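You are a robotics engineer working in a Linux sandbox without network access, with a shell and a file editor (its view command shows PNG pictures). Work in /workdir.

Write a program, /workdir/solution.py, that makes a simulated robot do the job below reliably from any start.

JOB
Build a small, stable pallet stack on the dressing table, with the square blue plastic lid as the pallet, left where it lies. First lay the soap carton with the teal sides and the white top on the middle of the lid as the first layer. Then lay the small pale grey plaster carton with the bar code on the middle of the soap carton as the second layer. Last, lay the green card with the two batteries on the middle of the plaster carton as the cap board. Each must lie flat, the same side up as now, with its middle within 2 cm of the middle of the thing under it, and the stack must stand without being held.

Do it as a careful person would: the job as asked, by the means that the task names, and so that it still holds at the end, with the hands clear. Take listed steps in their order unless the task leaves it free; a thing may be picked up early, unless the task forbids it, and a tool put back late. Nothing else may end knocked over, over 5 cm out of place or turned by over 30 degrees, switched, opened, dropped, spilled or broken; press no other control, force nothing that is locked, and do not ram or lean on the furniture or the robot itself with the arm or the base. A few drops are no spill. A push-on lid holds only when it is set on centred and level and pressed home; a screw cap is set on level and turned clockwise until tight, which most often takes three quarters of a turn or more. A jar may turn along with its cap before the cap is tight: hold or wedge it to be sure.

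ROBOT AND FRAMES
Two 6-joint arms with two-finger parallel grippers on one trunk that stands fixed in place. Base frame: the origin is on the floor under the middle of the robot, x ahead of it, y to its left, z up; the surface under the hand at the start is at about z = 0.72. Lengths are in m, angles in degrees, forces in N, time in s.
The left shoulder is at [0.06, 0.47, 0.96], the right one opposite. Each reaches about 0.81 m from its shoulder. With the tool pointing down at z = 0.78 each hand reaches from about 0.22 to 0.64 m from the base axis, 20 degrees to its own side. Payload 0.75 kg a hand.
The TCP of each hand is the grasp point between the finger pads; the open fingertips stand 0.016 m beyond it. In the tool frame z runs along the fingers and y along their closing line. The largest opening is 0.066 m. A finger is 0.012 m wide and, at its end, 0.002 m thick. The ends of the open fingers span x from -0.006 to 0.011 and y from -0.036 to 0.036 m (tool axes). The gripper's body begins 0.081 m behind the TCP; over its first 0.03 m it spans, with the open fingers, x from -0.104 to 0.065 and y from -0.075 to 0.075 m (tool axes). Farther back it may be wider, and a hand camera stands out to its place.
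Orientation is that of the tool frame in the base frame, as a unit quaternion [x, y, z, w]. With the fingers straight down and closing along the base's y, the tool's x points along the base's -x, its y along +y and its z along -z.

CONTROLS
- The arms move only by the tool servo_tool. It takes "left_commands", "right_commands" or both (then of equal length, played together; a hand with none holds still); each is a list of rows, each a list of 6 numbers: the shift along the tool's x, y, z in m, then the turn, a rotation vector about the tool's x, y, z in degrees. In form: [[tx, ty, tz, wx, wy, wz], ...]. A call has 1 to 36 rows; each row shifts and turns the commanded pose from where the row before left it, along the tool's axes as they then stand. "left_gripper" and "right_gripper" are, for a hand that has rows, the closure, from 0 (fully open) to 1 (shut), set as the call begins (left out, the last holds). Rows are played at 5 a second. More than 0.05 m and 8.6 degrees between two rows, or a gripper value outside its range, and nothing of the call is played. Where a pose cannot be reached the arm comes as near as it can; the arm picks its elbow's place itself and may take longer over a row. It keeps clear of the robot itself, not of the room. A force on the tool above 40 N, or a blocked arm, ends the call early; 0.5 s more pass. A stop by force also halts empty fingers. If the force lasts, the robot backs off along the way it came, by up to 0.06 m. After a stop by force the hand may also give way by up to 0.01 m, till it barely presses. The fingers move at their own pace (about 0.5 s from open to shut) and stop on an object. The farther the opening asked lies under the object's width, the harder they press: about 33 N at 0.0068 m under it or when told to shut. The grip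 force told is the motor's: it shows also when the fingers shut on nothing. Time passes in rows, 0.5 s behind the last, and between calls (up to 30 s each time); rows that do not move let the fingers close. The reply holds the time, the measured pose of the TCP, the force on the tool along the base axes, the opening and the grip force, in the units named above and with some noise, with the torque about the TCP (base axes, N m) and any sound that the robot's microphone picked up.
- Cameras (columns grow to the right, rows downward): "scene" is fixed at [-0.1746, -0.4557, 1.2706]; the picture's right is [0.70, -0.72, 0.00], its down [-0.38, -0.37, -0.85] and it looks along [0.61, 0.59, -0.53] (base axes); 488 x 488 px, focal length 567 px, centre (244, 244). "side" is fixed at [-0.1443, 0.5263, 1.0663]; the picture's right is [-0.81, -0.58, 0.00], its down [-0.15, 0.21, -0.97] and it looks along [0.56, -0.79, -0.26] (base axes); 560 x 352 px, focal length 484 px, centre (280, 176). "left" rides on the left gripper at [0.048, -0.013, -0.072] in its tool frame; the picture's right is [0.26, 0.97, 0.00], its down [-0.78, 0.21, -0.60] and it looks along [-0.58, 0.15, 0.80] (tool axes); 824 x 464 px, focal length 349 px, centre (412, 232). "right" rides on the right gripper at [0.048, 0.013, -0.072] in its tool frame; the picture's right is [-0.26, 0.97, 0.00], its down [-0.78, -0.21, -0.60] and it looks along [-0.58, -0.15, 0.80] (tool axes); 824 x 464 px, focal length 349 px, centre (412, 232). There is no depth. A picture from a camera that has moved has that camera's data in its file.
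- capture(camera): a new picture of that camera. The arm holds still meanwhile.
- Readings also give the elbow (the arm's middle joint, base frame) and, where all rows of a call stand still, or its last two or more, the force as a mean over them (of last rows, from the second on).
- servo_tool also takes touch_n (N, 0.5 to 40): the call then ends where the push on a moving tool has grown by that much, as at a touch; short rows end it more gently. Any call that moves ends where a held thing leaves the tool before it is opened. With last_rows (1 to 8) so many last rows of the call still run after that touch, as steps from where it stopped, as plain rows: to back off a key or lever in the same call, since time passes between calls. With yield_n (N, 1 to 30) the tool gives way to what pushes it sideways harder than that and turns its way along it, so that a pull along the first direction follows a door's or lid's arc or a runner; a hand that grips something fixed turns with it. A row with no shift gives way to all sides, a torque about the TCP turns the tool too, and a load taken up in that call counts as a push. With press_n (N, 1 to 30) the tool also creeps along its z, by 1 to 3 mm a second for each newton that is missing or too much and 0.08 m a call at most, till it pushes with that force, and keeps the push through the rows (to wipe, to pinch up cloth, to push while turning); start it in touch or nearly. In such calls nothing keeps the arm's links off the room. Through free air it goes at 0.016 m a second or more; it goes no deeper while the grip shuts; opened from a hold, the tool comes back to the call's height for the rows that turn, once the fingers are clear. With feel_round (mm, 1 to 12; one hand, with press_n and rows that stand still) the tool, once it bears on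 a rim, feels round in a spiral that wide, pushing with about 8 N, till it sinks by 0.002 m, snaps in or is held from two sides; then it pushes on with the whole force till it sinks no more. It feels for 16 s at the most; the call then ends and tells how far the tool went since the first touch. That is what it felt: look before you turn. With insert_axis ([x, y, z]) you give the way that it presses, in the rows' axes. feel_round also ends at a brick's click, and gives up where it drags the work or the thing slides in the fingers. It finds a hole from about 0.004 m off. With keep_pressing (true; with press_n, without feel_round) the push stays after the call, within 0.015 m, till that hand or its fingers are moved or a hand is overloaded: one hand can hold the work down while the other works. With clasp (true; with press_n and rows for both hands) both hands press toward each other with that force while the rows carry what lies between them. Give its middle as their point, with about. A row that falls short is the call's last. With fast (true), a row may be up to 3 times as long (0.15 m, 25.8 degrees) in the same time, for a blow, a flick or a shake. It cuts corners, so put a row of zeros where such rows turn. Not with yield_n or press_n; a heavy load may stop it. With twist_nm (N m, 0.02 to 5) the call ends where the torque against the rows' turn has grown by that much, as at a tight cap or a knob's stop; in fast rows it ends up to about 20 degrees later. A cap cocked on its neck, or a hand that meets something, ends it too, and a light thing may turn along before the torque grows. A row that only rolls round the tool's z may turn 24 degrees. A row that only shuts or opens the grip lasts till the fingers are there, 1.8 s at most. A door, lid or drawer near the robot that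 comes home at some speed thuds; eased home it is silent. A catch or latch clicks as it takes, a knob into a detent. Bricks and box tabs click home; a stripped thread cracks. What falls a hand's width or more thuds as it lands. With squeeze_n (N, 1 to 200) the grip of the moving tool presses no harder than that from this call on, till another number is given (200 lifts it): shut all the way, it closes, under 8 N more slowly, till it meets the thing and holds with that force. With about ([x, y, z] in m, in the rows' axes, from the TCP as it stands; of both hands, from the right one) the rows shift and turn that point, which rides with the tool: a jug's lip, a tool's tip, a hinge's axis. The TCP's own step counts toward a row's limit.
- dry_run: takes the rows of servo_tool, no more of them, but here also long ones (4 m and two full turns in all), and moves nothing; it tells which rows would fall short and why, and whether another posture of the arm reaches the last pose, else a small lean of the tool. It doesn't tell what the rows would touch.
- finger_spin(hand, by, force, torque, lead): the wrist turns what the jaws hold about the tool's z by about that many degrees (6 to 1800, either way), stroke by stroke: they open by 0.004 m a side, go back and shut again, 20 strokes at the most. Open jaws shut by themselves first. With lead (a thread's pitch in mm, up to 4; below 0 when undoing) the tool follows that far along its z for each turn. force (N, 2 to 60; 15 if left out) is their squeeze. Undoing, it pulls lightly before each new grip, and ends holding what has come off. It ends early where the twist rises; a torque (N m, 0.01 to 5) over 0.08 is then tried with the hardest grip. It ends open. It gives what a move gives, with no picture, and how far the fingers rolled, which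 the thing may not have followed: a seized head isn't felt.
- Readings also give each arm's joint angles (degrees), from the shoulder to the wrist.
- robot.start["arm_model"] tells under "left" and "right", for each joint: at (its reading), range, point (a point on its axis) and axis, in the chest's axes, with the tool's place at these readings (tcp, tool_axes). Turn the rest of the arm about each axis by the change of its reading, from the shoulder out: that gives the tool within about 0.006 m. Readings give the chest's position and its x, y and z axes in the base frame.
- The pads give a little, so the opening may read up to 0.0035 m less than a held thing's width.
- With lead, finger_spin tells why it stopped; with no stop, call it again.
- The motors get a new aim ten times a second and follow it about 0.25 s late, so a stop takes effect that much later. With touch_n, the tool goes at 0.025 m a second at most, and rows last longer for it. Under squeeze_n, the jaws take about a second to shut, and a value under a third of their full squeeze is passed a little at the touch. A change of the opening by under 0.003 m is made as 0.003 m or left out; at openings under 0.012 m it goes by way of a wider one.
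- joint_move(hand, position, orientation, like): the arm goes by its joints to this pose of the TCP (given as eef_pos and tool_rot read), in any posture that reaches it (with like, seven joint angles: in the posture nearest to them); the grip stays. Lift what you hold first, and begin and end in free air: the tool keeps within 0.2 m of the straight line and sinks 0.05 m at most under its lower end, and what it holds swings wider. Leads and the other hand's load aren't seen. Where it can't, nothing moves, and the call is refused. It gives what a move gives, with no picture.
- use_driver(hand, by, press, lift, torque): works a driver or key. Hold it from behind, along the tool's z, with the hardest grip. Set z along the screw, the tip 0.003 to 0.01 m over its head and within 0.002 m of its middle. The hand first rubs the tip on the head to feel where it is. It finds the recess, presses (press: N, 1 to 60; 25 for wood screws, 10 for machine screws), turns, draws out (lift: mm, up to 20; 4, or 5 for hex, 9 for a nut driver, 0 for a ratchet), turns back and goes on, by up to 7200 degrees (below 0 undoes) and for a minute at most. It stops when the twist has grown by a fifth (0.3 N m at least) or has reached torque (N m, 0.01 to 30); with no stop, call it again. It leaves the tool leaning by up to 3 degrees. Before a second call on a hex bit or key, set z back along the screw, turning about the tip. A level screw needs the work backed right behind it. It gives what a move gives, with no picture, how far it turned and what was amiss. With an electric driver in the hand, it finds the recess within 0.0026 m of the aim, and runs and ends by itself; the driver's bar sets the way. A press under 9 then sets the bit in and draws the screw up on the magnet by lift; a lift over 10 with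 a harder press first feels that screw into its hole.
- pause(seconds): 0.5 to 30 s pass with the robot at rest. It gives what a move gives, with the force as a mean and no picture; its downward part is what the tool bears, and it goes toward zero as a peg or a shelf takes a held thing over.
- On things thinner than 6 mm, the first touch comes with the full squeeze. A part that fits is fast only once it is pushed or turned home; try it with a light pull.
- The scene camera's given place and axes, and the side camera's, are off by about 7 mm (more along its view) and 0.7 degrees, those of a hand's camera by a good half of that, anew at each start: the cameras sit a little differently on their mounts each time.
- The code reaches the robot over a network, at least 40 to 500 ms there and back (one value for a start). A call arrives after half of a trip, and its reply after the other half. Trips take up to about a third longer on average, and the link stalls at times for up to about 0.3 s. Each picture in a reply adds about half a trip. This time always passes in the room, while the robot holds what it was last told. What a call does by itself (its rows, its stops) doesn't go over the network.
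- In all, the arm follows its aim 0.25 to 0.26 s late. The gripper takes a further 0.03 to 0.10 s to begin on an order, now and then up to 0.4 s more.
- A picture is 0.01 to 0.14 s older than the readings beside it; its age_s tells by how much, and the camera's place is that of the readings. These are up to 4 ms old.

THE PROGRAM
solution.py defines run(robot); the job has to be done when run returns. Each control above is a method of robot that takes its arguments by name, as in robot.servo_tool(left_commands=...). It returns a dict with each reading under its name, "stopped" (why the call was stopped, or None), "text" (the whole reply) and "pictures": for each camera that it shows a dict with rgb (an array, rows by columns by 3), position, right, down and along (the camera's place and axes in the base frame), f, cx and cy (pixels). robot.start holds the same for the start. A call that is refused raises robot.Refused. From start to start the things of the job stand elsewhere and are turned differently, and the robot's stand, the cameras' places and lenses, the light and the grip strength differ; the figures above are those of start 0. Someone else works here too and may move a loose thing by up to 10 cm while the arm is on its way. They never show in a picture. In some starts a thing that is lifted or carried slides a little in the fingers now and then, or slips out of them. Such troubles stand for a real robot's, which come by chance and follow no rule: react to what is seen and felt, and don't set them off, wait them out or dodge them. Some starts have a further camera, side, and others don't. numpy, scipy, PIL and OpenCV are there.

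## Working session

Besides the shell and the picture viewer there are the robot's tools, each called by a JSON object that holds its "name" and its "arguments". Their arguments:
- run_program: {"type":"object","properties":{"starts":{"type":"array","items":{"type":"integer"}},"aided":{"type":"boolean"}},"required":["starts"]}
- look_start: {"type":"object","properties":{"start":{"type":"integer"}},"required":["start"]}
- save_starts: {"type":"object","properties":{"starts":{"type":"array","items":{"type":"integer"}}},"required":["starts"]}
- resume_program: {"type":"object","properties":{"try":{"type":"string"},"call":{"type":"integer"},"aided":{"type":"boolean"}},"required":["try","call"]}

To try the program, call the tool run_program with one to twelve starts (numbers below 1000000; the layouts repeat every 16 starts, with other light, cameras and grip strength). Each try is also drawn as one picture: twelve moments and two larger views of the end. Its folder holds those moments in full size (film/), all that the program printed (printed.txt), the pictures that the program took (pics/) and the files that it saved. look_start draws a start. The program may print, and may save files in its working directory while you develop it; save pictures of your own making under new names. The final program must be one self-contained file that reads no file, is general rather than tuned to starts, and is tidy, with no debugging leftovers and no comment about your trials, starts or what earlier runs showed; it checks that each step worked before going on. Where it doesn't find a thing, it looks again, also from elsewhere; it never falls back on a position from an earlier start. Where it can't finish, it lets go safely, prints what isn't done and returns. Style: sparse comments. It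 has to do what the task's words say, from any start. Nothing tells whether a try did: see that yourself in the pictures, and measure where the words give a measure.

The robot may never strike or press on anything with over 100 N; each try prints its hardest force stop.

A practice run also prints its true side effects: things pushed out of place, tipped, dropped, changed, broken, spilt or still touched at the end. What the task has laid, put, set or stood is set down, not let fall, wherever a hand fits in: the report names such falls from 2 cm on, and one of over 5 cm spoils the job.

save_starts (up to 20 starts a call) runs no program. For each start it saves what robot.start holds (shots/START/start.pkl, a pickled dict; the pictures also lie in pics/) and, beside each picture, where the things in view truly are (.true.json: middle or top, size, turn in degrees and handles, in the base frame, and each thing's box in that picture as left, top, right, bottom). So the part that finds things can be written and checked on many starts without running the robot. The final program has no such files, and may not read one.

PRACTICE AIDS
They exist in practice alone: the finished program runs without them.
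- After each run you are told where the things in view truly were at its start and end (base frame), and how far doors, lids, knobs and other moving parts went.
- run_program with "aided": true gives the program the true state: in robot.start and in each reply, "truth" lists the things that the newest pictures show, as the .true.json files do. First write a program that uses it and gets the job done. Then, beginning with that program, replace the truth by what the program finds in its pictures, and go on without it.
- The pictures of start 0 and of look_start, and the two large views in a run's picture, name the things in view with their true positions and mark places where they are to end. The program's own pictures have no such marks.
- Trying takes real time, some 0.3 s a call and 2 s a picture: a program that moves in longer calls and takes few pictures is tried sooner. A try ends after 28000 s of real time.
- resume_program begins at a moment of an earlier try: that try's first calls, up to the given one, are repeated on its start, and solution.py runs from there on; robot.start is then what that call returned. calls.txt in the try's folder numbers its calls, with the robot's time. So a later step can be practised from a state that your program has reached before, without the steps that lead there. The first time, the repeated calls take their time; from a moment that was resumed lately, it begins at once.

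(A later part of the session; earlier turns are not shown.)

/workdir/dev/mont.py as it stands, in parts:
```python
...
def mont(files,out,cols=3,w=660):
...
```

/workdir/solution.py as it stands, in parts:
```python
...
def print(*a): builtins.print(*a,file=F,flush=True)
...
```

```bash
cd /workdir; cat > dev/tr.py <<'E'
import pickle,sys,numpy as np
N={'food box lid':'lid','soap box':'soap','plaster box':'plas','battery pack':'card'}
L=pickle.load(open(sys.argv[1]+'/log.pkl','rb'))
W={};last=None
for r in L:
    if 'time' in r: last=r
    if r.get('stopped'): print('   STOP',r['stopped'],r[r['hand']+'_force'],r[r['hand']+'_eef_pos'])
    if 'tag' not in r: continue
    ch=[]
    for t in r['truth']:
        if t['name'] in N:
            k=N[t['name']]; c=np.array(t['centre'])
            if k in W and (np.linalg.norm(c-W[k][0])>float(sys.argv[2]) or abs(t['tilt']-W[k][1])>6): ch.append(f"{k} {(c*1000).round().astype(int).tolist()} y{t['yaw']:.0f} t{t['tilt']}"); W[k]=(c,t['tilt'])
            W.setdefault(k,(c,t['tilt']))
    if ch and r['tag'].split()[0] not in sys.argv[3].split(','): print(round(last['time']),r['tag'],'|'.join(ch),last[last['hand']+'_finger_gap'])
E
for s in 22 24; do echo == $s; grep -h "hand\|no plan" runs/005_start$s/notes.txt; python3 dev/tr.py runs/005_start$s 0.008 x; done; for s in 16 29; do echo == $s; grep -h "hand\|no plan" runs/005_start$s/notes.txt; python3 dev/tr.py runs/005_start$s 0.008 lifted,before,over,low,down; done
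```

```text
== 22
soap hand left cost 0.74 relay True G [0. 0. 0.] B [0.35 0.   0.72]
soap hand right cost 0.33 relay False G [180.   0.   0.] B [ 0.396 -0.133  0.728]
plaster hand left cost 2.72 relay False G [180. -30.   0.] B [ 0.385 -0.129  0.763]
card hand right cost 0.55 relay False G [0. 0. 0.] B [ 0.384 -0.108  0.78 ]
STOP stopped in row 13 (right hand): the held thing left the tool; the commanded pose is now the measured one
card hand right cost 0.68 relay False G [0. 0. 0.] B [ 0.38  -0.107  0.78 ]
STOP stopped in row 3 (right hand): the force on the tool passed its limit at 48 N (the readings are from after the stop); the commanded pose is now the measured one
STOP stopped in row 3 (right hand): the force on the tool passed its limit at 43 N (the readings are from after the stop); the commanded pose is now the measured one
card hand right cost 0.68 relay False G [0. 0. 0.] B [ 0.38  -0.107  0.78 ]
card hand right cost 0.7 relay False G [0. 0. 0.] B [ 0.38  -0.107  0.78 ]
17 lifted soap soap [420, 170, 763] y-90 t2 0.0524
20 before soap soap [393, 94, 782] y-90 t0 0.0524
22 over soap soap [354, 4, 783] y-90 t0 0.0524
24 low soap soap [352, 3, 753] y-90 t1 0.0524
28 down soap soap [351, 3, 738] y-90 t0 0.0524
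50 lifted soap soap [343, -5, 761] y-87 t1 0.0521
54 before soap soap [348, -38, 771] y-168 t3 0.0521
56 over soap soap [382, -131, 776] y-168 t3 0.0521
59 low soap soap [388, -126, 771] y-168 t6 0.0521
63 down soap soap [385, -127, 746] y-168 t2 0.0521
85 lifted plaster plas [502, 61, 749] y69 t2 0.0464
88 before plaster plas [446, -34, 795] y132 t5 0.0464
91 over plaster plas [395, -120, 808] y132 t5 0.0464
93 low plaster plas [396, -121, 776] y133 t5 0.0464
102 check plaster soap [369, -108, 745] y-172 t4|lid [384, -112, 724] y-128 t0|plas [381, -104, 771] y129 t4 0.0656
118 lifted card card [369, -276, 761] y2 t0 0.0427
   STOP stopped in row 13 (right hand): the held thing left the tool; the commanded pose is now the measured one [-4.8, -4.9, -2.1] [0.385, -0.2175, 0.8443]
123 before card card [382, -238, 728] y86 t0 0.0254
   STOP stopped in row 3 (right hand): the force on the tool passed its limit at 48 N (the readings are from after the stop); the commanded pose is now the measured one [-7.1, -5.7, -0.5] [0.3965, -0.2056, 0.7558]
   STOP stopped in row 3 (right hand): the force on the tool passed its limit at 43 N (the readings are from after the stop); the commanded pose is now the measured one [-4.2, -3.5, -0.6] [0.3938, -0.2054, 0.7556]
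187 at card card [384, -262, 728] y90 t0 0.0481
197 lifted card card [382, -270, 728] y86 t0 0.0008
222 at card card [383, -288, 728] y89 t0 0.0497
232 lifted card card [374, -296, 728] y87 t0 0.0043
== 24
soap hand left cost 0.68 relay True G [0. 0. 0.] B [0.35 0.   0.72]
soap hand right cost 0.29 relay False G [180.   0.   0.] B [ 0.458 -0.132  0.728]
plaster hand left cost 1.04 relay True G [180. -10.   0.] B [ 0.35 -0.06  0.72]
plaster hand right cost 0.31 relay False G [0. 0. 0.] B [ 0.467 -0.118  0.764]
card hand right cost 0.25 relay False G [0. 0. 0.] B [ 0.449 -0.111  0.782]
STOP stopped in row 4 (right hand): the held thing left the tool; the commanded pose is now the measured one
card hand right cost 0.23 relay False G [0. 0. 0.] B [ 0.449 -0.111  0.782]
STOP stopped in row 4 (right hand): the held thing left the tool; the commanded pose is now the measured one
card hand right cost 0.93 relay False G [  0. -10.   0.] B [ 0.451 -0.036  0.738]
card hand right cost 0.95 relay False G [180.   0.   0.] B [ 0.461 -0.036  0.738]
STOP stopped in row 2 (right hand): the force on the tool passed its limit at 40 N (the readings are from after the stop); the commanded pose is now the measured one
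17 lifted soap soap [400, 149, 766] y-91 t1 0.0517
20 before soap soap [384, 95, 783] y-91 t1 0.0517
22 over soap soap [351, -1, 783] y-91 t1 0.0517
24 low soap soap [348, -2, 752] y-91 t1 0.0517
26 down soap soap [348, -3, 738] y-91 t1 0.0517
40 near soap soap [356, 69, 737] y-90 t0 0.0659
52 lifted soap soap [343, 10, 794] y-93 t0 0.0525
55 before soap soap [410, -109, 807] y-166 t5 0.0525
58 over soap soap [458, -198, 808] y-166 t4 0.0525
62 low soap soap [466, -118, 756] y-166 t5 0.0525
66 down soap soap [467, -118, 746] y-167 t0 0.052
90 lifted plaster plas [464, 31, 749] y119 t1 0.0461
93 before plaster plas [430, 4, 757] y89 t1 0.0461
95 over plaster plas [349, -55, 761] y89 t1 0.0461
98 low plaster plas [351, -64, 746] y89 t2 0.0461
101 down plaster plas [348, -61, 729] y89 t0 0.0462
129 lifted plaster plas [334, -138, 798] y90 t1 0.0467
133 before plaster plas [357, -148, 852] y15 t7 0.0467
136 over plaster plas [448, -189, 855] y14 t6 0.0467
140 low plaster plas [455, -110, 786] y14 t5 0.0467
143 down plaster plas [454, -110, 773] y13 t1 0.0466
   STOP stopped in row 4 (right hand): the held thing left the tool; the commanded pose is now the measured one [2.1, 0.9, -0.6] [0.4023, -0.3615, 0.7581]
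165 lifted card card [386, -354, 728] y1 t0 0.0152
   STOP stopped in row 4 (right hand): the held thing left the tool; the commanded pose is now the measured one [-1.9, -0.3, 0.4] [0.3988, -0.379, 0.7504]
188 lifted card card [383, -376, 729] y1 t0 0.0357
192 before card card [425, -231, 790] y12 t1 0.0357
194 over card plas [456, -36, 729] y2 t180|card [450, -133, 789] y11 t1 0.0357
196 low card card [450, -105, 792] y12 t2 0.0357
200 down card card [448, -105, 775] y12 t2 0.0357
215 at card card [456, -99, 772] y12 t0 0.049
221 shut card soap [474, -112, 746] y-167 t0 0.0333
224 lifted card soap [475, -120, 746] y-167 t3|lid [466, -133, 724] y-122 t0 0.0322
226 before card soap [475, -128, 747] y-173 t3|card [460, -120, 772] y3 t3 0.0182
   STOP stopped in row 2 (right hand): the force on the tool passed its limit at 40 N (the readings are from after the stop); the commanded pose is now the measured one [7.2, 5.4, 1.9] [0.4828, -0.1166, 0.7954]
254 lifted card card [465, -129, 772] y-1 t0 0.0
== 16
soap hand right cost 2.29 relay False G [180. -30.   0.] B [ 0.444 -0.152  0.728]
plaster hand right cost 2.47 relay False G [  0. -30.   0.] B [ 0.449 -0.16   0.764]
card hand right cost 0.62 relay False G [0. 0. 0.] B [ 0.45  -0.166  0.782]
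104 check card card [439, -175, 790] y-50 t0 0.0547
== 29
soap hand right cost 2.25 relay False G [180. -30.   0.] B [ 0.369 -0.177  0.728]
soap hand right cost 0.31 relay False G [180.   0.   0.] B [ 0.369 -0.177  0.728]
plaster hand right cost 0.27 relay False G [180.   0.   0.] B [ 0.375 -0.187  0.764]
STOP stopped in row 2 (right hand): the held thing left the tool; the commanded pose is now the measured one
STOP stopped in row 4 (right hand): the force on the tool passed its limit at 40 N (the readings are from after the stop); the commanded pose is now the measured one
plaster hand right cost 0.26 relay False G [180.   0.   0.] B [ 0.377 -0.186  0.764]
card hand right cost 0.17 relay False G [0. 0. 0.] B [ 0.372 -0.202  0.782]
card hand right cost 0.15 relay False G [0. 0. 0.] B [ 0.372 -0.202  0.782]
29 open soap soap [389, -178, 745] y-167 t4 0.0658
   STOP stopped in row 2 (right hand): the held thing left the tool; the commanded pose is now the measured one [-5.4, -4.4, -0.4] [0.375, -0.1865, 0.8002]
   STOP stopped in row 4 (right hand): the force on the tool passed its limit at 40 N (the readings are from after the stop); the commanded pose is now the measured one [-3.2, -2.0, 5.3] [0.3779, -0.1806, 0.7988]
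88 open plaster soap [382, -192, 753] y-166 t17|plas [397, -204, 776] y-164 t17 0.066
92 check plaster soap [377, -186, 746] y-167 t0|plas [392, -203, 773] y-164 t0 0.066
118 open plaster soap [374, -188, 750] y-166 t14|plas [375, -190, 777] y-162 t14 0.0658
122 check plaster soap [373, -193, 746] y-166 t0|plas [377, -200, 773] y-162 t0 0.066
186 check card soap [362, -196, 746] y-166 t0|lid [356, -189, 724] y146 t0|plas [365, -203, 773] y-162 t0|card [365, -213, 790] y21 t0 0.055
```

```bash
cd /workdir; cat > dev/raw.py <<'E'
import pickle,sys,numpy as np
L=pickle.load(open(sys.argv[1]+'/log.pkl','rb'))
t0,t1=float(sys.argv[2]),float(sys.argv[3]); t=0
for r in L:
    if 'time' in r: t=r['time']
    if not t0<=t<=t1: continue
    if 'tag' in r: print('     #',r['tag'],[(x['name'][:5],x['centre']) for x in r['truth'] if x['name'] in sys.argv[4:]]); continue
    h=r['hand']; ex=[l for l in r['text'].split('\n') if not l.startswith(('left','right','time','chest'))]
    print(t,h[0],(r['cmd'][:3,3]*1e3).round().astype(int),((r[h+'_eef_pos']-r['cmd'][:3,3])*1e3).round(1),r[h+'_joint angles'],r[h+'_force'],r[h+'_finger_gap'],ex)
E
python3 dev/raw.py runs/005_start24 30 42 'soap box'; echo; python3 - <<'E'
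import pickle
L=pickle.load(open('runs/005_start16/log.pkl','rb'));p=None
for r in L:
    if 'time' in r: t=r['time']
    for x in r['truth']:
        if x['name']=='toner bottle' and 'tag' in r and x['centre']!=p: p=x['centre']; print(t,r['tag'],p)
import glob,collections,re
C=collections.Counter()
for f in glob.glob('runs/005*/log.pkl'):
    for r in pickle.load(open(f,'rb')):
        for l in r['text'].split('\n'):
            if not l.startswith(('left','right','time','chest')): C[re.sub(r'[-\d\.]+','N',l)[:230]]+=1
for k,v in C.items(): print(v,k)
E
```

```text
30.6 l [348  -2 800] [ -1.4   6.2 -21.5] [58.4, 53.4, 0.0, 58.7, -0.1, 70.3, -31.5] [0.1, 0.2, -8.6] 0.0658 []
31.9 l [350  30 846] [ -0.2  -1.3 -14.8] [56.7, 43.8, 0.0, 66.6, -0.2, 70.9, -33.2] [12.5, -20.7, -5.6] 0.0658 []
     # check soap [('soap ', [0.348, -0.003, 0.737])]
     # plan soap [('soap ', [0.348, -0.003, 0.737])]
33.6 l [350  30 890] [ -2.    2.8 -19.7] [56.7, 40.9, 0.0, 64.2, -0.2, 77.1, -33.2] [-2.2, 3.2, -8.0] 0.0658 []
35.7 l [330 300 930] [ 0.8 -3.5 -3.1] [32.6, -0.9, 0.0, 117.5, 0.0, 63.8, -3.2] [11.8, -8.9, -0.6] 0.0658 []
38.8 r [348 -28 836] [ 0.2 -2.3  2.6] [56.8, 41.9, 0.0, 68.6, -0.2, 69.5, -31.7] [-11.1, -17.9, -0.4] 0.0659 []
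     # look soap [('soap ', [0.348, -0.003, 0.737])]
40.5 r [348  -1 783] [-0.3 -3.1  3.3] [58.5, 51.4, 0.0, 61.1, -0.4, 67.8, -30.7] [-10.6, -19.0, 4.5] 0.0659 []
     # near soap [('soap ', [0.356, 0.069, 0.737])]

0.0 start [0.588, -0.166, 0.79]
46.3 at plaster [0.593, -0.153, 0.79]
49.2 shut plaster [0.594, -0.153, 0.79]
528 taken
1 stopped in row N (left hand): the held thing left the tool; the commanded pose is now the measured one
4 stopped in row N (right hand): the held thing left the tool; the commanded pose is now the measured one
116 stops so far: N, the hardest at N N
4 stopped in row N (right hand): the force on the tool passed its limit at N N (the readings are from after the stop); the commanded pose is now the measured one
1 heard: thud
```

```bash
cd /workdir; cat > dev/data.py <<'E'
import pickle,glob,numpy as np
NAMES={'food box lid':'lid','soap box':'soap','plaster box':'plaster','battery pack':'card'}
def frames(run):
    L=pickle.load(open(run+'/log.pkl','rb')); W={}; out=[]
    for r in L:
        if 'tag' not in r: continue
        seen={NAMES[t['name']]:t for t in r['truth'] if t['name'] in NAMES}; W.update(seen)
        for c,p in r['pictures'].items():
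            rd=(r['read'][c] if 'read' in r else r) if c in('left','right') else None
            out.append(dict(tag=r['tag'],cam=c,pic=p,truth=dict(W),seen=set(seen),read=rd,run=run))
    return out
E
cat > dev/fing.py <<'E'
import sys; sys.path.insert(0,'dev')
from data import *; import cv2
from scipy.spatial.transform import Rotation as Rot
F=frames('runs/005_start18'); ims=[]
for c in('left','right'):
    fs=[f for f in F if f['cam']==c and f['read'][c+'_finger_gap']>0.065]
    im=np.percentile(np.array([f['pic']['rgb'] for f in fs]),70,axis=0)
    im=(255*(im/255)**0.55).astype(np.uint8)[...,::-1].copy()
    f=fs[1]; p=f['pic']; R=Rot.from_quat(f['read'][c+'_tool_rot']).as_matrix(); t=np.array(f['read'][c+'_eef_pos'])
    print(c,len(fs),R.T@(p['position']-t),[R.T@p[k] for k in('right','down','along')])
    Z=cv2.resize(im,None,fx=2,fy=2,interpolation=cv2.INTER_CUBIC)[100:700,300:1300].copy()
    for s in(-1,1):
        for x in(-0.006,0.011):
            for y in (0.033,0.036):
                d=R@[x,s*y,0.016]+t-p['position']; z=d@p['along']
                cv2.circle(Z,(int(2*(412+p['f']*(d@p['right'])/z))-300,int(2*(232+p['f']*(d@p['down'])/z))-100),3,(0,0,255),-1)
    ims.append(Z)
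cv2.imwrite('dev/o.png',np.hstack(ims))
E
python3 dev/fing.py
```

```text
left 9 [ 0.0485616  -0.01151967 -0.07150775] [array([0.2529381 , 0.96744232, 0.00238216]), array([-0.77533458,  0.20410479, -0.59764255]), array([-0.57861756,  0.14935966,  0.8018127 ])]
right 12 [ 0.05090358  0.01317282 -0.07265949] [array([-0.25082922,  0.96807148,  0.00225646]), array([-0.77329375, -0.19903167, -0.60189946]), array([-0.58218296, -0.1527646 ,  0.7984808 ])]
```

View /workdir/dev/o.png

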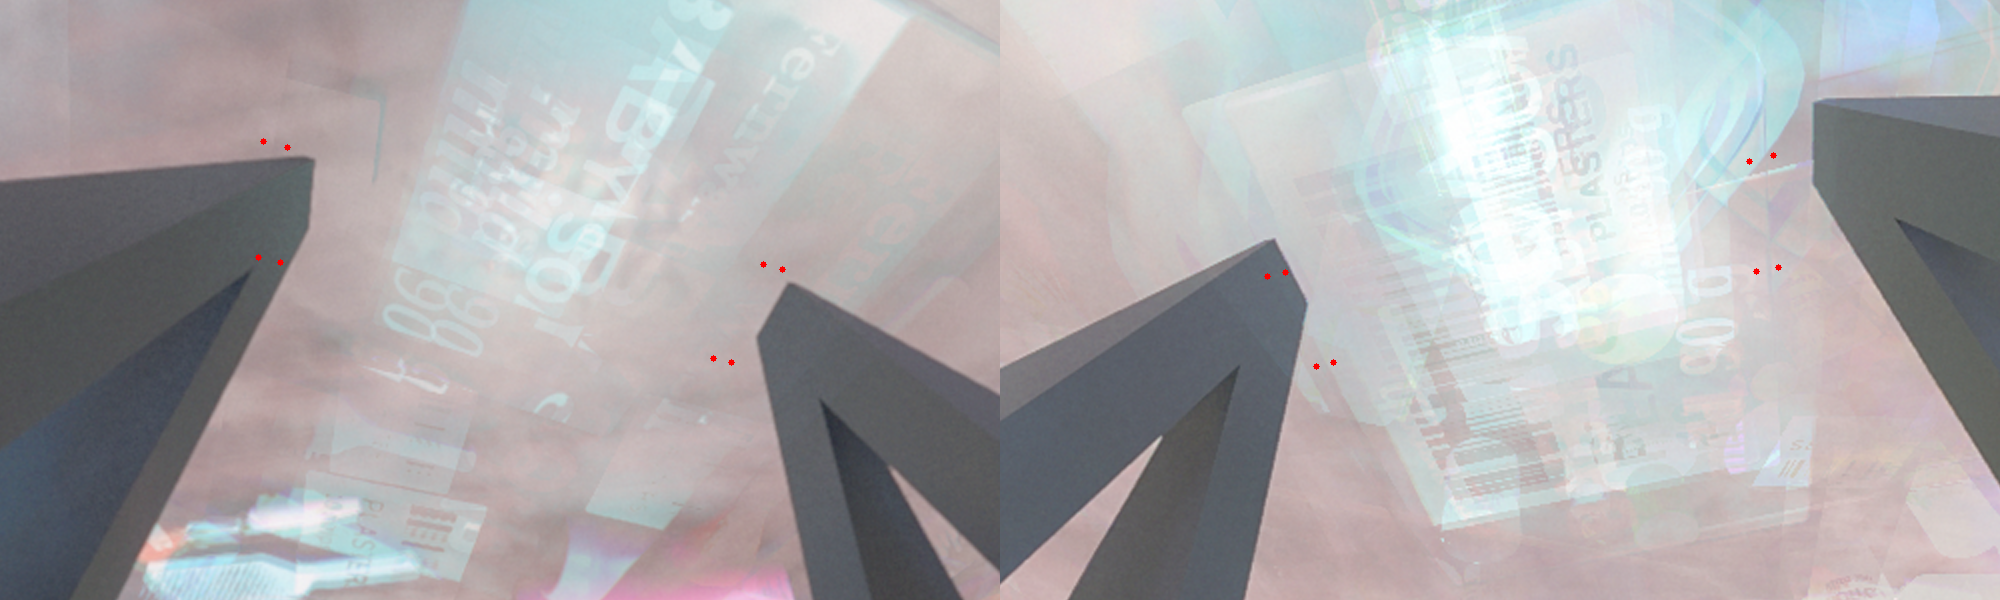

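```bash
cd /workdir; cat > dev/fcal.py <<'E'
import pickle,numpy as np,cv2
from scipy.spatial.transform import Rotation as Rot
from scipy.optimize import least_squares
from scipy.ndimage import map_coordinates
D=[]
for i in range(16):
    s=pickle.load(open(f'shots/{i}/start.pkl','rb'))
    for c in('left','right'):
        p=s['pictures'][c]; R=Rot.from_quat(s[c+'_tool_rot']).as_matrix(); t=np.array(s[c+'_eef_pos'])
        C=R.T@np.array([p['right'],p['down'],p['along']]).T
        D.append(dict(c=c,R=Rot.from_matrix(C).as_matrix(),p=R.T@(p['position']-t),f=p['f'],L=cv2.GaussianBlur(np.log(p['rgb'].astype(np.float32).max(2)+15),(0,0),1),rgb=p['rgb'],gap=s[c+'_finger_gap']))
for c in('left','right'): print(c,np.mean([d['p'] for d in D if d['c']==c],0)*1e3,np.std([d['p'] for d in D if d['c']==c],0)*1e3)
def proj(d,e,P):
    R=d['R']@Rot.from_rotvec(e[3:]).as_matrix(); q=(P-d['p']-e[:3])@R
    return q[...,:2]/q[...,2:]*d['f']+[411.5,231.5]
def lines(m,gap):
    out=[]
    for s in(-1,1):
        g=gap/2
        B=np.array([m[0],s*(g+m[1]),m[2]]); B2=np.array([m[3],s*g,m[2]]); C=np.array([m[4],s*g,m[2]])
        A=B+[m[5],s*m[6],-0.03]; E=C+[m[7],s*m[8],-0.03]
        for a,b,t in((B,A,np.linspace(.15,.9,12)),(B2,C,np.linspace(.2,.8,6)),(C,E,np.linspace(.1,1.2,14))):
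            out.append((a+t[:,None]*(b-a),b-a,s*(1 if a is not B else -1)))
    return out
def geom(d,e,m):
    U=[];N=[]
    for P,T,s in lines(m,d['gap']):
        u=proj(d,e,P); t=proj(d,e,P+T*.01)-u; t/=np.linalg.norm(t,axis=1)[:,None]
        U.append(u);N.append(s*np.c_[-t[:,1],t[:,0]])
    return np.vstack(U),np.vstack(N)
m=np.array([.006,.002,.016,.006,-.006,.009,.012,0,0]); E=np.zeros((32,6))
for it,r in enumerate((40,30,20,10,5,3,3)):
    obs=[]
    for d,e in zip(D,E):
        u,n=geom(d,e,m); k=np.arange(-r,r+.1,.25)
        q=u[:,None]+k[None,:,None]*n[:,None]
        S=lambda o:map_coordinates(d['L'],[q[...,1]+o*n[:,1:],q[...,0]+o*n[:,:1]],order=1,mode='nearest')
        G=(S(1)-S(-1))*(S(-3)<np.log(100))
        j=G.argmax(1); obs.append((q[np.arange(len(u)),j],n,G.max(1)>.15))
    def res(x):
        mm=x[:9]; EE=x[9:].reshape(32,6); o=[]
        for d,e,(q,n,w) in zip(D,EE,obs):
            a=((geom(d,e,mm)[0]-q)*n).sum(1)*w; sc=max(.5,r/8)
            o+=[np.sign(a)*np.sqrt(np.log1p((a/sc)**2)),e[:3]/.0025,e[3:]/.005]
        o.append([(mm[2]-.016)/.0003,(mm[1]-.002)/.0005,mm[8]/.0005,(mm[3]+mm[4])/.001,(mm[5]-.008)/.003])
        return np.concatenate(o)
    from scipy.sparse import lil_matrix
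    n=len(res(np.r_[m,E.ravel()])); k=(n-5)//32; Sp=lil_matrix((n,9+192)); Sp[:,:9]=1
    for i in range(32): Sp[i*k:i*k+k,9+6*i:15+6*i]=1
    x=least_squares(res,np.r_[m,E.ravel()],jac_sparsity=Sp,x_scale=.001,max_nfev=12).x; m=x[:9]; E=x[9:].reshape(32,6)
    print(r,(m*1e3).round(2))
rr=np.array([((geom(d,e,m)[0]-q)*n).sum(1) for d,e,(q,n,w) in zip(D,E,obs)])
print('med abs',np.median(np.abs(rr),1).round(2)); print('mean',(E.mean(0)*1e3).round(2),'sd',(E.std(0)*1e3).round(2))
for c in('left','right'): print(c,'true',np.mean([d['p']+e[:3] for d,e in zip(D,E) if d['c']==c],0)*1e3,np.std([d['p']+e[:3] for d,e in zip(D,E) if d['c']==c],0)*1e3)
ims=[]
for d,e in list(zip(D,E))[:8]:
    im=d['rgb'][...,::-1].copy()
    for u in geom(d,e,m)[0]: cv2.circle(im,tuple(u.round().astype(int).tolist()),1,(0,0,255),-1)
    ims.append(im[100:340,170:660])
cv2.imwrite('dev/o.png',np.vstack([np.hstack(ims[:4]),np.hstack(ims[4:])]))
E
time python3 dev/fcal.py
```

```text
left [ 48.30185987 -12.71376613 -72.08209778] [0.72956745 0.61042687 0.15378118]
right [ 48.19459494  12.77153742 -72.42941645] [0.54560785 0.58212223 0.18214951]
40 [ 8.32  1.94 15.92  2.13 -2.08  6.56 11.02 -7.59  1.69]
30 [ 8.12  1.79 16.18  1.64 -1.62  6.61 11.37 -9.33  2.18]
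20 [ 8.15  1.75 16.22  1.62 -1.6   6.55 11.6  -9.78  2.41]
10 [  8.2    1.82  16.24   1.69  -1.63   6.45  11.85 -10.09   2.6 ]
5 [  8.32   1.71  16.27   1.63  -1.62   6.29  12.23 -10.3    2.71]
3 [  8.3    1.75  16.28   1.66  -1.61   6.23  12.4  -10.42   2.76]
3 [  8.32   1.75  16.28   1.6   -1.6    6.24  12.37 -10.4    2.76]
med abs [0.2  0.22 0.16 0.33 0.22 0.24 0.2  0.33 0.24 0.23 0.18 0.24 0.22 0.13
 0.22 0.22 0.2  0.33 0.18 0.21 0.1  0.18 0.21 0.19 0.21 0.21 0.19 0.29
 0.18 0.21 0.17 0.24]
mean [ 0.   -0.46 -0.61 -0.04  0.27  1.02] sd [2.59 2.17 3.65 3.06 3.38 4.23]
left true [ 48.12240522 -13.28192036 -72.59315904] [2.00493838 1.8628499  3.76889269]
right true [ 48.37672995  12.41648339 -73.13859228] [3.0663607  2.33815533 3.47857795]
real	0m11.249s
user	0m11.371s
sys	0m0.056s
```

View /workdir/dev/o.png

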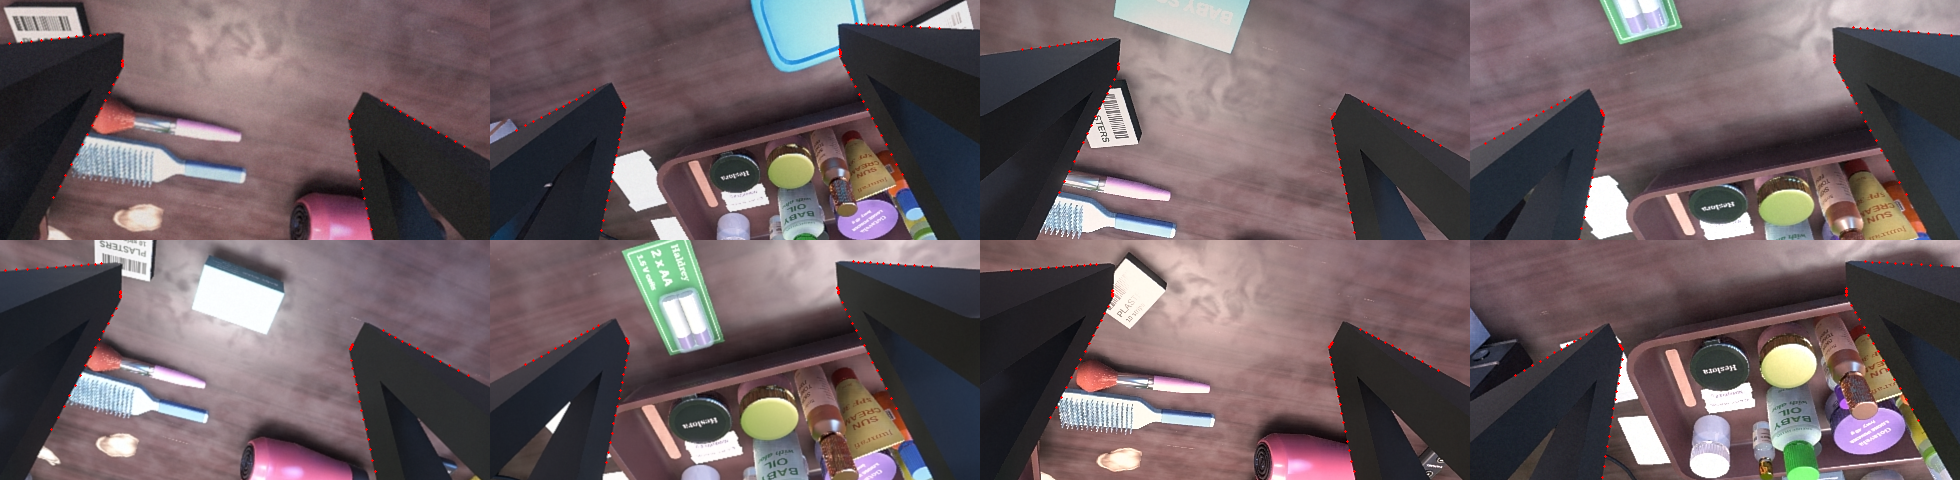

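```bash
cd /workdir; cat > dev/vis.py <<'E'
import cv2
import numpy as np
from scipy.spatial.transform import Rotation as Rot

TABLE = 0.72
UP = np.array([0.0, 0.0, 1.0])
OPEN = 0.066


def pose(R=None, p=(0, 0, 0)):
    T = np.eye(4)
    if R is not None:
        T[:3, :3] = R
    T[:3, 3] = p
    return T


def flat(x, y, z, yaw):
    return pose(Rot.from_euler("z", yaw, degrees=True).as_matrix(), (x, y, z))


def yaw_of(T):
    return np.degrees(np.arctan2(T[1, 0] - T[0, 1], T[0, 0] + T[1, 1]))


def tilt_of(T):
    return np.degrees(np.arccos(np.clip(T[2, 2], -1, 1)))


def apply(T, P):
    return np.asarray(P) @ np.swapaxes(T[..., :3, :3], -1, -2) + T[..., None, :3, 3]


def ramp(x, lo, hi):
    return np.clip((x - lo) / (hi - lo), 0, 1)


inv = np.linalg.inv

# Colour change across an outline, outward, in (brightness, green - red, blue - green).
ANY, DARKER, LIGHTER = (0, 0, 0), (-1, 0, 0), (1, 0, 0)
LESS_GREEN, LESS_BLUE = (0, -0.85, 0.5), (-0.3, -0.8, -0.5)


class Shape:
    """Edges and coloured patches of a thing; the origin is the middle of its underside."""

    def __init__(self, size):
        self.size = np.array(size)
        self.edges, self.patches = [], []

    def edge(self, points, face, other, change=ANY, weight=1.0):
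        P = np.array(points, float)
        self.edges.append((P, np.gradient(P, axis=0), face, other, change, weight))

    def line(self, a, b, face, other, change=ANY, weight=1.0):
        n = max(3, round(np.linalg.norm(np.subtract(b, a)) / 0.007))
        self.edge(np.linspace(a, b, 2 * n + 1)[1::2], face, other, change, weight)

    def patch(self, colour, middle, u, v, weight=1.0):
        P = [np.add(middle, a * np.array(u) + b * np.array(v))
             for a in np.linspace(-1, 1, 5) for b in np.linspace(-1, 1, 4)]
        self.patches.append((colour, np.array(P), np.cross(u, v), weight))

    def finish(self):
        P, T, F, G, change, weight = zip(*self.edges)
        self.group = np.repeat(np.arange(len(P)), [len(p) for p in P])
        self.points, self.tangents = np.vstack(P), np.vstack(T)
        self.faces = np.array([F, G], float)[:, self.group]
        self.change, self.weight = np.array(change, float), np.array(weight)
        self.member = np.eye(len(P), dtype=np.float32)[self.group]
        self.middle = UP * self.size[2] / 2
        self.corners = np.array([[x, y, z] for x in (-0.5, 0.5) for y in (-0.5, 0.5) for z in (0, 1)]) * self.size
        return self


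def sides(length, width):
    c = np.array([[1, -1, 0], [1, 1, 0], [-1, 1, 0], [-1, -1, 0]]) * [length / 2, width / 2, 0]
    normals = np.array([[1, 0, 0], [0, 1, 0], [-1, 0, 0], [0, -1, 0]])
    return [(c[i], c[(i + 1) % 4], normals[i], normals[(i + 1) % 4]) for i in range(4)]


def carton(size, top, side, change):
    s = Shape(size)
    rise = UP * size[2]
    for a, b, normal, following in sides(*size[:2]):
        s.line(a + rise, b + rise, UP, normal, change)
        s.line(a, b, normal, -UP, weight=0.6)
        s.line(b, b + rise, normal, following, weight=0.5)
        s.patch(side, (a + b + rise) / 2, 0.42 * (b - a), 0.3 * rise, 0.7)
    s.patch(top, rise, (0.44 * size[0], 0, 0), (0, 0.42 * size[1], 0))
    return s.finish()


def food_lid(half=0.053, radius=0.022, top=0.009, inner=0.044, inner_radius=0.014, low=0.0):
    s = Shape((0.106, 0.106, 0.009))
    for h, r, z, part in ((half, radius, top, "top"), (half, radius, low, "foot"), (inner, inner_radius, top, "rim")):
        for quarter in range(4):
            turn = flat(0, 0, z, 90 * quarter)
            angle = np.radians(np.linspace(10, 80, 4))
            arc = np.c_[h - r + r * np.cos(angle), h - r + r * np.sin(angle), 0 * angle]
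            run = np.linspace((h, r - h + 0.004, 0), (h, h - r - 0.004, 0), 7)
            for P, out in ((run, (1, 0, 0)), (arc, (0.7, 0.7, 0))):
                out = turn[:3, :3] @ out
                if part == "top":
                    s.edge(apply(turn, P), -out, -out, LESS_BLUE)
                elif part == "foot":
                    s.edge(apply(turn, P), out, out, LESS_BLUE)
                else:
                    s.edge(apply(turn, P), UP, UP, LIGHTER, 0.3)
    s.patch("blue", (0, 0, 0.008), (0.044, 0, 0), (0, 0.044, 0))
    return s.finish()


def battery_card(length=0.106, width=0.056, z=0.001, inset=0.003):
    s = Shape((0.106, 0.056, 0.016))
    for a, b, _, _ in sides(length, width):
        s.line(a + z * UP, b + z * UP, UP, UP, LESS_GREEN)
    s.patch("green", (-0.03, 0, z), (0.018, 0, 0), (0, 0.022, 0))
    s.patch("pale", (0.014, 0, 0.012), (0.017, 0, 0), (0, 0.011, 0), 2.0)
    return s.finish()


def finger_outline(gap):
    """Outer edge, tip and inner edge of both fingers, in the tool frame."""
    out = []
    for s in (-1, 1):
        heel, toe = np.array([[0.0083, s * (gap / 2 + 0.0018), 0.0163], [-0.0016, s * gap / 2, 0.0163]])
        out.append((heel + (0.0062, s * 0.0124, -0.03), heel, toe, toe + (-0.0104, s * 0.0028, -0.03)))
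    return out


def fingers(gap):
    s = Shape((0, 0, 0))
    for (a, heel, toe, b), order in zip(finger_outline(gap), (1, -1)):
        for p, q, n in ((a, heel, 12), ((heel[0], toe[1], toe[2]), toe, 6), (toe, b, 12)):
            s.edge(np.linspace(p, q, n + 2)[1:-1][::order], -UP, -UP, LIGHTER)
    return s.finish()


SHAPES = {
    "lid": food_lid(),
    "soap": carton((0.088, 0.052, 0.035), "teal top", "teal", ANY),
    "plaster": carton((0.060, 0.047, 0.018), "print", "black", DARKER),
    "card": battery_card(),
}


class View:
    """A picture, with the camera's pose T in the frame in which things are measured."""

    def __init__(self, picture):
        self.rgb = picture["rgb"]
        self.f = picture["f"]
        self.centre = np.array([picture["cx"], picture["cy"]]) - 0.5
        axes = np.array([picture["right"], picture["down"], picture["along"]]).T
        self.T = pose(Rot.from_matrix(axes).as_matrix(), picture["position"])
        r, g, b = np.moveaxis(self.rgb.astype(np.float32), 2, 0)
        self.colours = np.dstack([(r + g + b) / 3, g - r, b - g])
        self.valid = np.zeros(r.shape, np.float32)
        self.valid[3:-3, 3:-3] = 1
        self.cache = {}

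    def gradient(self, blur):
        if blur not in self.cache:
            smooth = cv2.GaussianBlur(self.colours, (0, 0), blur) * np.float32(np.hypot(blur, 1) * 2.5 / 8)
            self.cache[blur] = cv2.Sobel(smooth, -1, 1, 0), cv2.Sobel(smooth, -1, 0, 1)
        return self.cache[blur]

    def colour(self, name):
        if name not in self.cache:
            light, gr, bg = np.moveaxis(cv2.GaussianBlur(self.colours, (0, 0), 0.8), 2, 0)
            hue = np.degrees(np.arctan2(bg, gr))
            strength = np.hypot(gr, bg) / (light + 40)
            tinted = ramp(strength, 0.06, 0.14)
            grey = ramp(strength, 0.22, 0.12)
            teal = tinted * ramp(hue, -30, -15) * ramp(hue, 42, 28)
            self.cache.update({
                "blue": ramp(strength, 0.1, 0.25) * ramp(hue, -5, 10) * ramp(hue, 65, 50) * ramp(light, 50, 90),
                "teal": teal,
                "teal top": np.maximum(teal, 0.8 * grey * ramp(light, 170, 230)),
                "green": tinted * ramp(hue, -62, -52) * ramp(hue, -12, -24),
                "pale": ramp(strength, 0.3, 0.18) * ramp(light, 80, 130),
                "print": grey * ramp(light, 70, 120),
                "black": ramp(light, 75, 45),
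            })
        return self.cache[name]

    def project(self, Q):
        return Q[..., :2] / np.maximum(Q[..., 2:], 0.005) * self.f + self.centre

    def pixels(self, P):
        return self.project(apply(inv(self.T), P))

    def hide(self, P, margin=4):
        hull = cv2.convexHull(np.clip(self.pixels(P), -5000, 5000).astype(np.int32))
        cv2.fillConvexPoly(self.valid, hull, 0)
        cv2.polylines(self.valid, [hull], True, 0, 2 * margin)


def sample(image, uv):
    uv = np.ascontiguousarray(uv, np.float32)
    return cv2.remap(image, uv, None, cv2.INTER_LINEAR, borderMode=cv2.BORDER_CONSTANT)


def moved(T, shape, steps, eye):
    """T shifted along x, y and the line of sight and turned about the thing's middle."""
    middle = apply(T, [shape.middle])[0]
    sight = (middle - eye) / np.linalg.norm(middle - eye)
    out = np.tile(np.eye(4), (len(steps), 1, 1))
    out[:, :3, :3] = Rot.from_rotvec(steps[:, 3:]).as_matrix() @ T[:3, :3]
    out[:, :3, 3] = middle + steps[:, :3] @ [(1, 0, 0), (0, 1, 0), sight] - out[:, :3, :3] @ shape.middle
    return out


def outline(view, shape, poses):
    """Pixels, outward normals, lengths and facing of the edge samples for each pose."""
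    C = (inv(view.T) @ poses).astype(np.float32)
    turn = np.swapaxes(C[:, :3, :3], 1, 2)
    Q = shape.points.astype(np.float32) @ turn + C[:, None, :3, 3]
    D = shape.tangents.astype(np.float32) @ turn
    depth = np.maximum(Q[..., 2:], 0.005)
    t = (D[..., :2] - Q[..., :2] / depth * D[..., 2:]) / depth * view.f
    length = np.hypot(t[..., 0], t[..., 1]) + 1e-6
    eye = -(turn @ C[:, :3, 3:])[..., 0]
    facing = np.maximum(*(eye @ F.T - (F * shape.points).sum(1) for F in shape.faces)) > 0
    return view.project(Q), np.stack([-t[..., 1], t[..., 0]], -1) / length[..., None], length, facing


def across(view, blur, uv, normal):
    gx, gy = view.gradient(blur)
    return sample(gx, uv) * normal[..., :1] + sample(gy, uv) * normal[..., 1:]


def edge_match(view, shape, poses, blur):
    uv, normal, length, facing = outline(view, shape, poses)
    seen = (facing * sample(view.valid, uv)).astype(np.float32)
    count = seen @ shape.member
    mean = shape.member.T @ (across(view, blur, uv, normal) * seen[..., None]) / (count[..., None] + 0.5)
    step = np.where(shape.change.any(1), np.maximum((mean * shape.change).sum(2), 0), np.linalg.norm(mean, axis=2))
    weight = np.sqrt(length) * shape.weight[shape.group]
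    shown = (seen * weight) @ shape.member
    return (shown * step / (step + 20)).sum(1), shown.sum(1), (facing * weight).sum(1)


def colour_match(view, shape, poses):
    C = inv(view.T) @ poses
    good = total = 0
    for name, P, normal, weight in shape.patches:
        Q = apply(C, P)
        area = np.maximum(-((C[:, :3, :3] @ normal) * Q[:, 0]).sum(1), 0) / np.linalg.norm(Q[:, 0], axis=1)
        uv = view.project(Q)
        seen = sample(view.valid, uv)
        good = good + weight * area * (seen * sample(view.colour(name), uv) + 0.4 * (1 - seen)).mean(1)
        total = total + weight * area
    return good / (total + 1e-12) if shape.patches else np.ones(len(poses))


def match(view, shape, poses, blur):
    good, shown, whole = edge_match(view, shape, poses, blur)
    edges = (good + 0.3 * (whole - shown)) / (whole + 1e-6)
    return edges * (0.25 + 0.75 * colour_match(view, shape, poses))


def pixel_size(view, shape, T):
    return max(apply(inv(view.T) @ T, [shape.middle])[0, 2], 0.03) / view.f


def blur_for(pixels):
    return float(2 ** np.clip(np.round(np.log2(max(pixels, 1e-3))), 0, 3))


def climb(view, shape, T, spread, prior, rounds=7, count=350):
    """Cross-entropy search for the best match near T."""
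    random = np.random.default_rng(0)
    lever = np.linalg.norm(shape.size[:2]) / 2
    scale = pixel_size(view, shape, T)
    mean, cov = np.zeros(6), np.diag(np.square(spread))
    for _ in range(rounds):
        blur = blur_for(0.45 * np.sqrt(cov[0, 0] / 2 + cov[1, 1] / 2 + 0.3 * lever ** 2 * cov[5, 5]) / scale)
        steps = mean + random.standard_normal((count, 6)) @ np.linalg.cholesky(cov + 1e-14 * np.eye(6)).T
        steps[0] = mean
        score = match(view, shape, moved(T, shape, steps, view.T[:3, 3]), blur)
        score -= 0.006 * np.square(steps / prior).sum(1)
        best = steps[np.argsort(-score)[:count // 12]]
        mean, cov = best[:count // 25].mean(0), 0.8 * np.cov(best.T) + 0.2 * cov
    return moved(T, shape, mean[None], view.T[:3, 3])[0]


def edge_offsets(view, shape, T, reach):
    """How far each edge sample lies from the edge that the picture shows."""
    uv, normal, _, facing = (a[0] for a in outline(view, shape, T[None]))
    offsets = np.arange(-reach, reach + 0.1, 0.25)
    strip = uv[:, None] + offsets[:, None] * normal[:, None]
    seen = facing & (sample(view.valid, strip).min(1) > 0.5)
    G = across(view, 0.8, strip, normal[:, None]) * seen[:, None, None]
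    mean = shape.member.T @ (G * np.exp(-0.5 * (2 * offsets / reach) ** 2)[:, None]).sum(1)
    way = np.where(shape.change.any(1)[:, None], shape.change, mean / (np.linalg.norm(mean, axis=1)[:, None] + 1e-6))
    response = (G * way[shape.group][:, None]).sum(2)
    peak = np.clip(response.argmax(1), 1, len(offsets) - 2)
    a, b, c = (response[np.arange(len(uv)), peak + i] for i in (-1, 0, 1))
    weight = seen * (b >= a) * (b >= c) * ramp(b, 4, 20)
    shift = offsets[peak] + 0.25 * np.clip(0.5 * (a - c) / np.minimum(a - 2 * b + c, -1e-6), -1, 1)
    return uv, normal, shift, weight, seen, facing


def polish(view, shape, T, anchor, prior):
    """Least squares on the edges, held towards `anchor`. Returns the pose and its information."""
    eye = view.T[:3, 3]
    probe = 1e-4 * np.eye(6)
    for reach in (3, 2.5, 2, 2, 2):
        uv, normal, shift, weight, _, _ = edge_offsets(view, shape, T, reach)
        J = ((view.pixels(apply(moved(T, shape, probe, eye), shape.points)) - view.pixels(apply(T, shape.points)))
             * normal).sum(2).T / 1e-4
        a, b = apply(anchor, [shape.middle])[0], apply(T, [shape.middle])[0]
        sight = (b - eye) / np.linalg.norm(b - eye)
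        pull = np.r_[np.linalg.solve(np.array([(1, 0, 0), (0, 1, 0), sight]).T, a - b),
                     Rot.from_matrix(anchor[:3, :3] @ T[:3, :3].T).as_rotvec()]
        step = np.zeros(6)
        for _ in range(4):
            w = weight * shape.weight[shape.group] / (1 + ((shift - J @ step) / 0.7) ** 2)
            information = J.T @ (J * w[:, None])
            step = np.linalg.solve(information + np.diag(prior ** -2.0), J.T @ (w * shift) + pull / prior ** 2)
        T = moved(T, shape, step[None], eye)[0]
    return T, information


def spreads(shift, depth, tilt, yaw):
    return np.array([shift, shift, depth, *np.radians([tilt, tilt, yaw])])


def calibrate_mount(view, mount, gap):
    """The camera's pose in the tool frame, from where the fingers stand in its picture."""
    shape, keep = fingers(gap), view.T
    shape.size, shape.middle = np.array([0.05, 0.05, 0]), mount[:3, 3] + 0.001 * mount[:3, 2]
    view.T = mount
    prior = spreads(0.004, 0.005, 0.25, 0.25)
    T = climb(view, shape, np.eye(4), prior, prior, 10, 600)
    T, _ = polish(view, shape, T, np.eye(4), prior)
    _, _, shift, weight, seen, _ = edge_offsets(view, shape, T, 2)
    view.T = keep
    return inv(T) @ mount, float((weight * (abs(shift) < 1)).mean())


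def hide_fingers(view, tool, gap):
    for a, heel, toe, b in finger_outline(gap):
        far = [heel + 2.0 * (a - heel), toe + 2.4 * (b - toe), a + (0.012, 0, -0.02)]
        view.hide(apply(tool, [heel, toe] + far))
E
cat > dev/t1.py <<'E'
import sys; sys.path.insert(0,'dev')
from data import *; from vis import *; from mont import mont
import time
H={k:s.size[2] for k,s in SHAPES.items()}
def tpose(k,t): return flat(t['centre'][0],t['centre'][1],t['centre'][2]-H[k]/2,t['yaw'])
def draw(im,v,s,T,col=(0,0,255)):
    uv,n,l,f=(a[0] for a in outline(v,s,T[None]))
    for u,ok,val in zip(uv,f,sample(v.valid,uv[None])[0]):
        if ok and abs(u).max()<3000: cv2.circle(im,(int(u[0]*8),int(u[1]*8)),12,col if val>.5 else (0,255,255),-1,cv2.LINE_AA,3)
def tool(f):
    c=f['cam']; r=f['read']; return pose(Rot.from_quat(r[c+'_tool_rot']).as_matrix(),r[c+'_eef_pos']),r[c+'_finger_gap']
def prep(run):
    F=frames(run); M={}
    for f in F:
        v=f['view']=View(f['pic']); c=f['cam']
        if f['read']:
            T,gap=tool(f); f['tool']=T; f['gap']=gap
            if c not in M: M[c],q=calibrate_mount(v,inv(T)@v.T,gap); print(run,c,(M[c][:3,3]*1e3).round(1),round(q,2))
            v.T=T@M[c]; hide_fingers(v,T,gap)
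    return F
if __name__=='__main__':
    F=prep(sys.argv[1]); ims=[]
    for f in F:
        if not f['read'] or f['tag'].split()[0] not in sys.argv[2].split(','): continue
        v=f['view']; im=v.rgb[...,::-1].copy(); im[v.valid<.5]//=2; im[v.valid<.5,2]+=60
        k=f['tag'].split()[1]
        for k in [k]+(['lid'] if k!='lid' and 'lid' in f['seen'] else []):
            s=SHAPES[k]; T0=tpose(k,f['truth'][k]); t=time.time()
            pr=spreads(.015,.012,4,6)
            T=climb(v,s,T0,spreads(.01,.008,3,4),pr,9); T,I=polish(v,s,T,T0,pr)
            draw(im,v,s,T)
            print(f['tag'],f['cam'],k,((T[:3,3]-T0[:3,3])*1e3).round(1),Rot.from_matrix(T[:3,:3]@T0[:3,:3].T).as_rotvec(degrees=True).round(1),match(v,s,T[None],1.).round(2),round(time.time()-t,2))
        ims.append(im); v.cache={}
    mont(ims,'dev/o.png',4,495)
E
python3 dev/t1.py runs/005_start18 look,near,shut,check
```

```text
runs/005_start18 right [ 59.7   7.1 -73.8] 0.14
runs/005_start18 left [ 37.  -22.5 -73.2] 0.15
look soap left soap [-3.9  0.4 -7.7] [-3.7 -0.8 -7.2] [0.69] 0.1
look soap left lid [ 6.5 11.5  0.9] [-1.3  0.6  0.1] [0.07] 0.04
near soap left soap [-1.3  0.2  1.9] [ 5.1 -1.3 -7.7] [0.64] 0.09
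near soap left lid [18.5 12.1  1.5] [-2.9 -0.2  0.8] [0.09] 0.05
shut soap left soap [-3.  -4.2  0.4] [  2.6   0.8 -10. ] [0.52] 0.09
shut soap left lid [0. 0. 0.] [ 0.  0. -0.] [0.12] 0.05
check soap left soap [-0.7  6.  -0. ] [ 4.4 -1.9 -8. ] [0.8] 0.08
check soap left lid [-32.3  27.6  -7.4] [ 7.1 -3.1 -6.1] [0.5] 0.04
look soap right soap [  3.4 -27.    4.8] [-1.9 -0.8  0.5] [0.8] 0.08
look soap right lid [0. 0. 0.] [0. 0. 0.] [0.17] 0.05
near soap right soap [  2.7 -24.7   5.8] [-1.8 -0.9  0.5] [0.59] 0.09
near soap right lid [0. 0. 0.] [0. 0. 0.] [0.17] 0.05
shut soap right soap [  2.4 -20.6   5.1] [-0.6 -0.3  2.3] [0.46] 0.09
shut soap right lid [0. 0. 0.] [0. 0. 0.] [0.17] 0.05
check soap right soap [-15.3 -12.5   3.3] [-0.7 -0.8  1.6] [0.64] 0.09
check soap right lid [-16.3 -13.3   1.9] [ 0.5 -3.9  1.4] [0.33] 0.05
look plaster right plaster [  5.4 -26.    7.3] [-1.5 -1.1  0.3] [0.83] 0.08
look plaster right lid [0. 0. 0.] [0. 0. 0.] [0.17] 0.05
near plaster right plaster [  4.8 -20.7   5.9] [ 3.6 -1.4 -0.3] [0.67] 0.08
near plaster right lid [0. 0. 0.] [0. 0. 0.] [0.17] 0.05
shut plaster right plaster [  4.1 -20.9   9.4] [-1.8 -0.5  0.4] [0.53] 0.08
shut plaster right lid [0. 0. 0.] [0. 0. 0.] [0.17] 0.05
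check plaster right plaster [-14.2 -13.7   8.7] [-0.1 -0.2  1.5] [0.68] 0.08
check plaster right lid [-14.6 -16.    6.2] [ 0.8 -3.9  1.5] [0.37] 0.05
look card right card [-22.   -4.5  10. ] [-1.7  0.8  1.4] [0.7] 0.06
look card right lid [0. 0. 0.] [0. 0. 0.] [0.17] 0.05
near card right card [-21.9  -2.6   9.6] [-1.7  0.7  1.3] [0.41] 0.06
near card right lid [0. 0. 0.] [0. 0. 0.] [0.17] 0.05
shut card right card [-15.3  -0.8   9.7] [-1.5 -0.   2.2] [0.31] 0.07
shut card right lid [0. 0. 0.] [0. 0. 0.] [0.17] 0.05
check card right card [ -4.  -14.8  -2.9] [0.3 0.9 0.6] [0.5] 0.06
check card right lid [-13.7 -16.2   6.3] [ 0.2 -4.1  1.2] [0.24] 0.05
```

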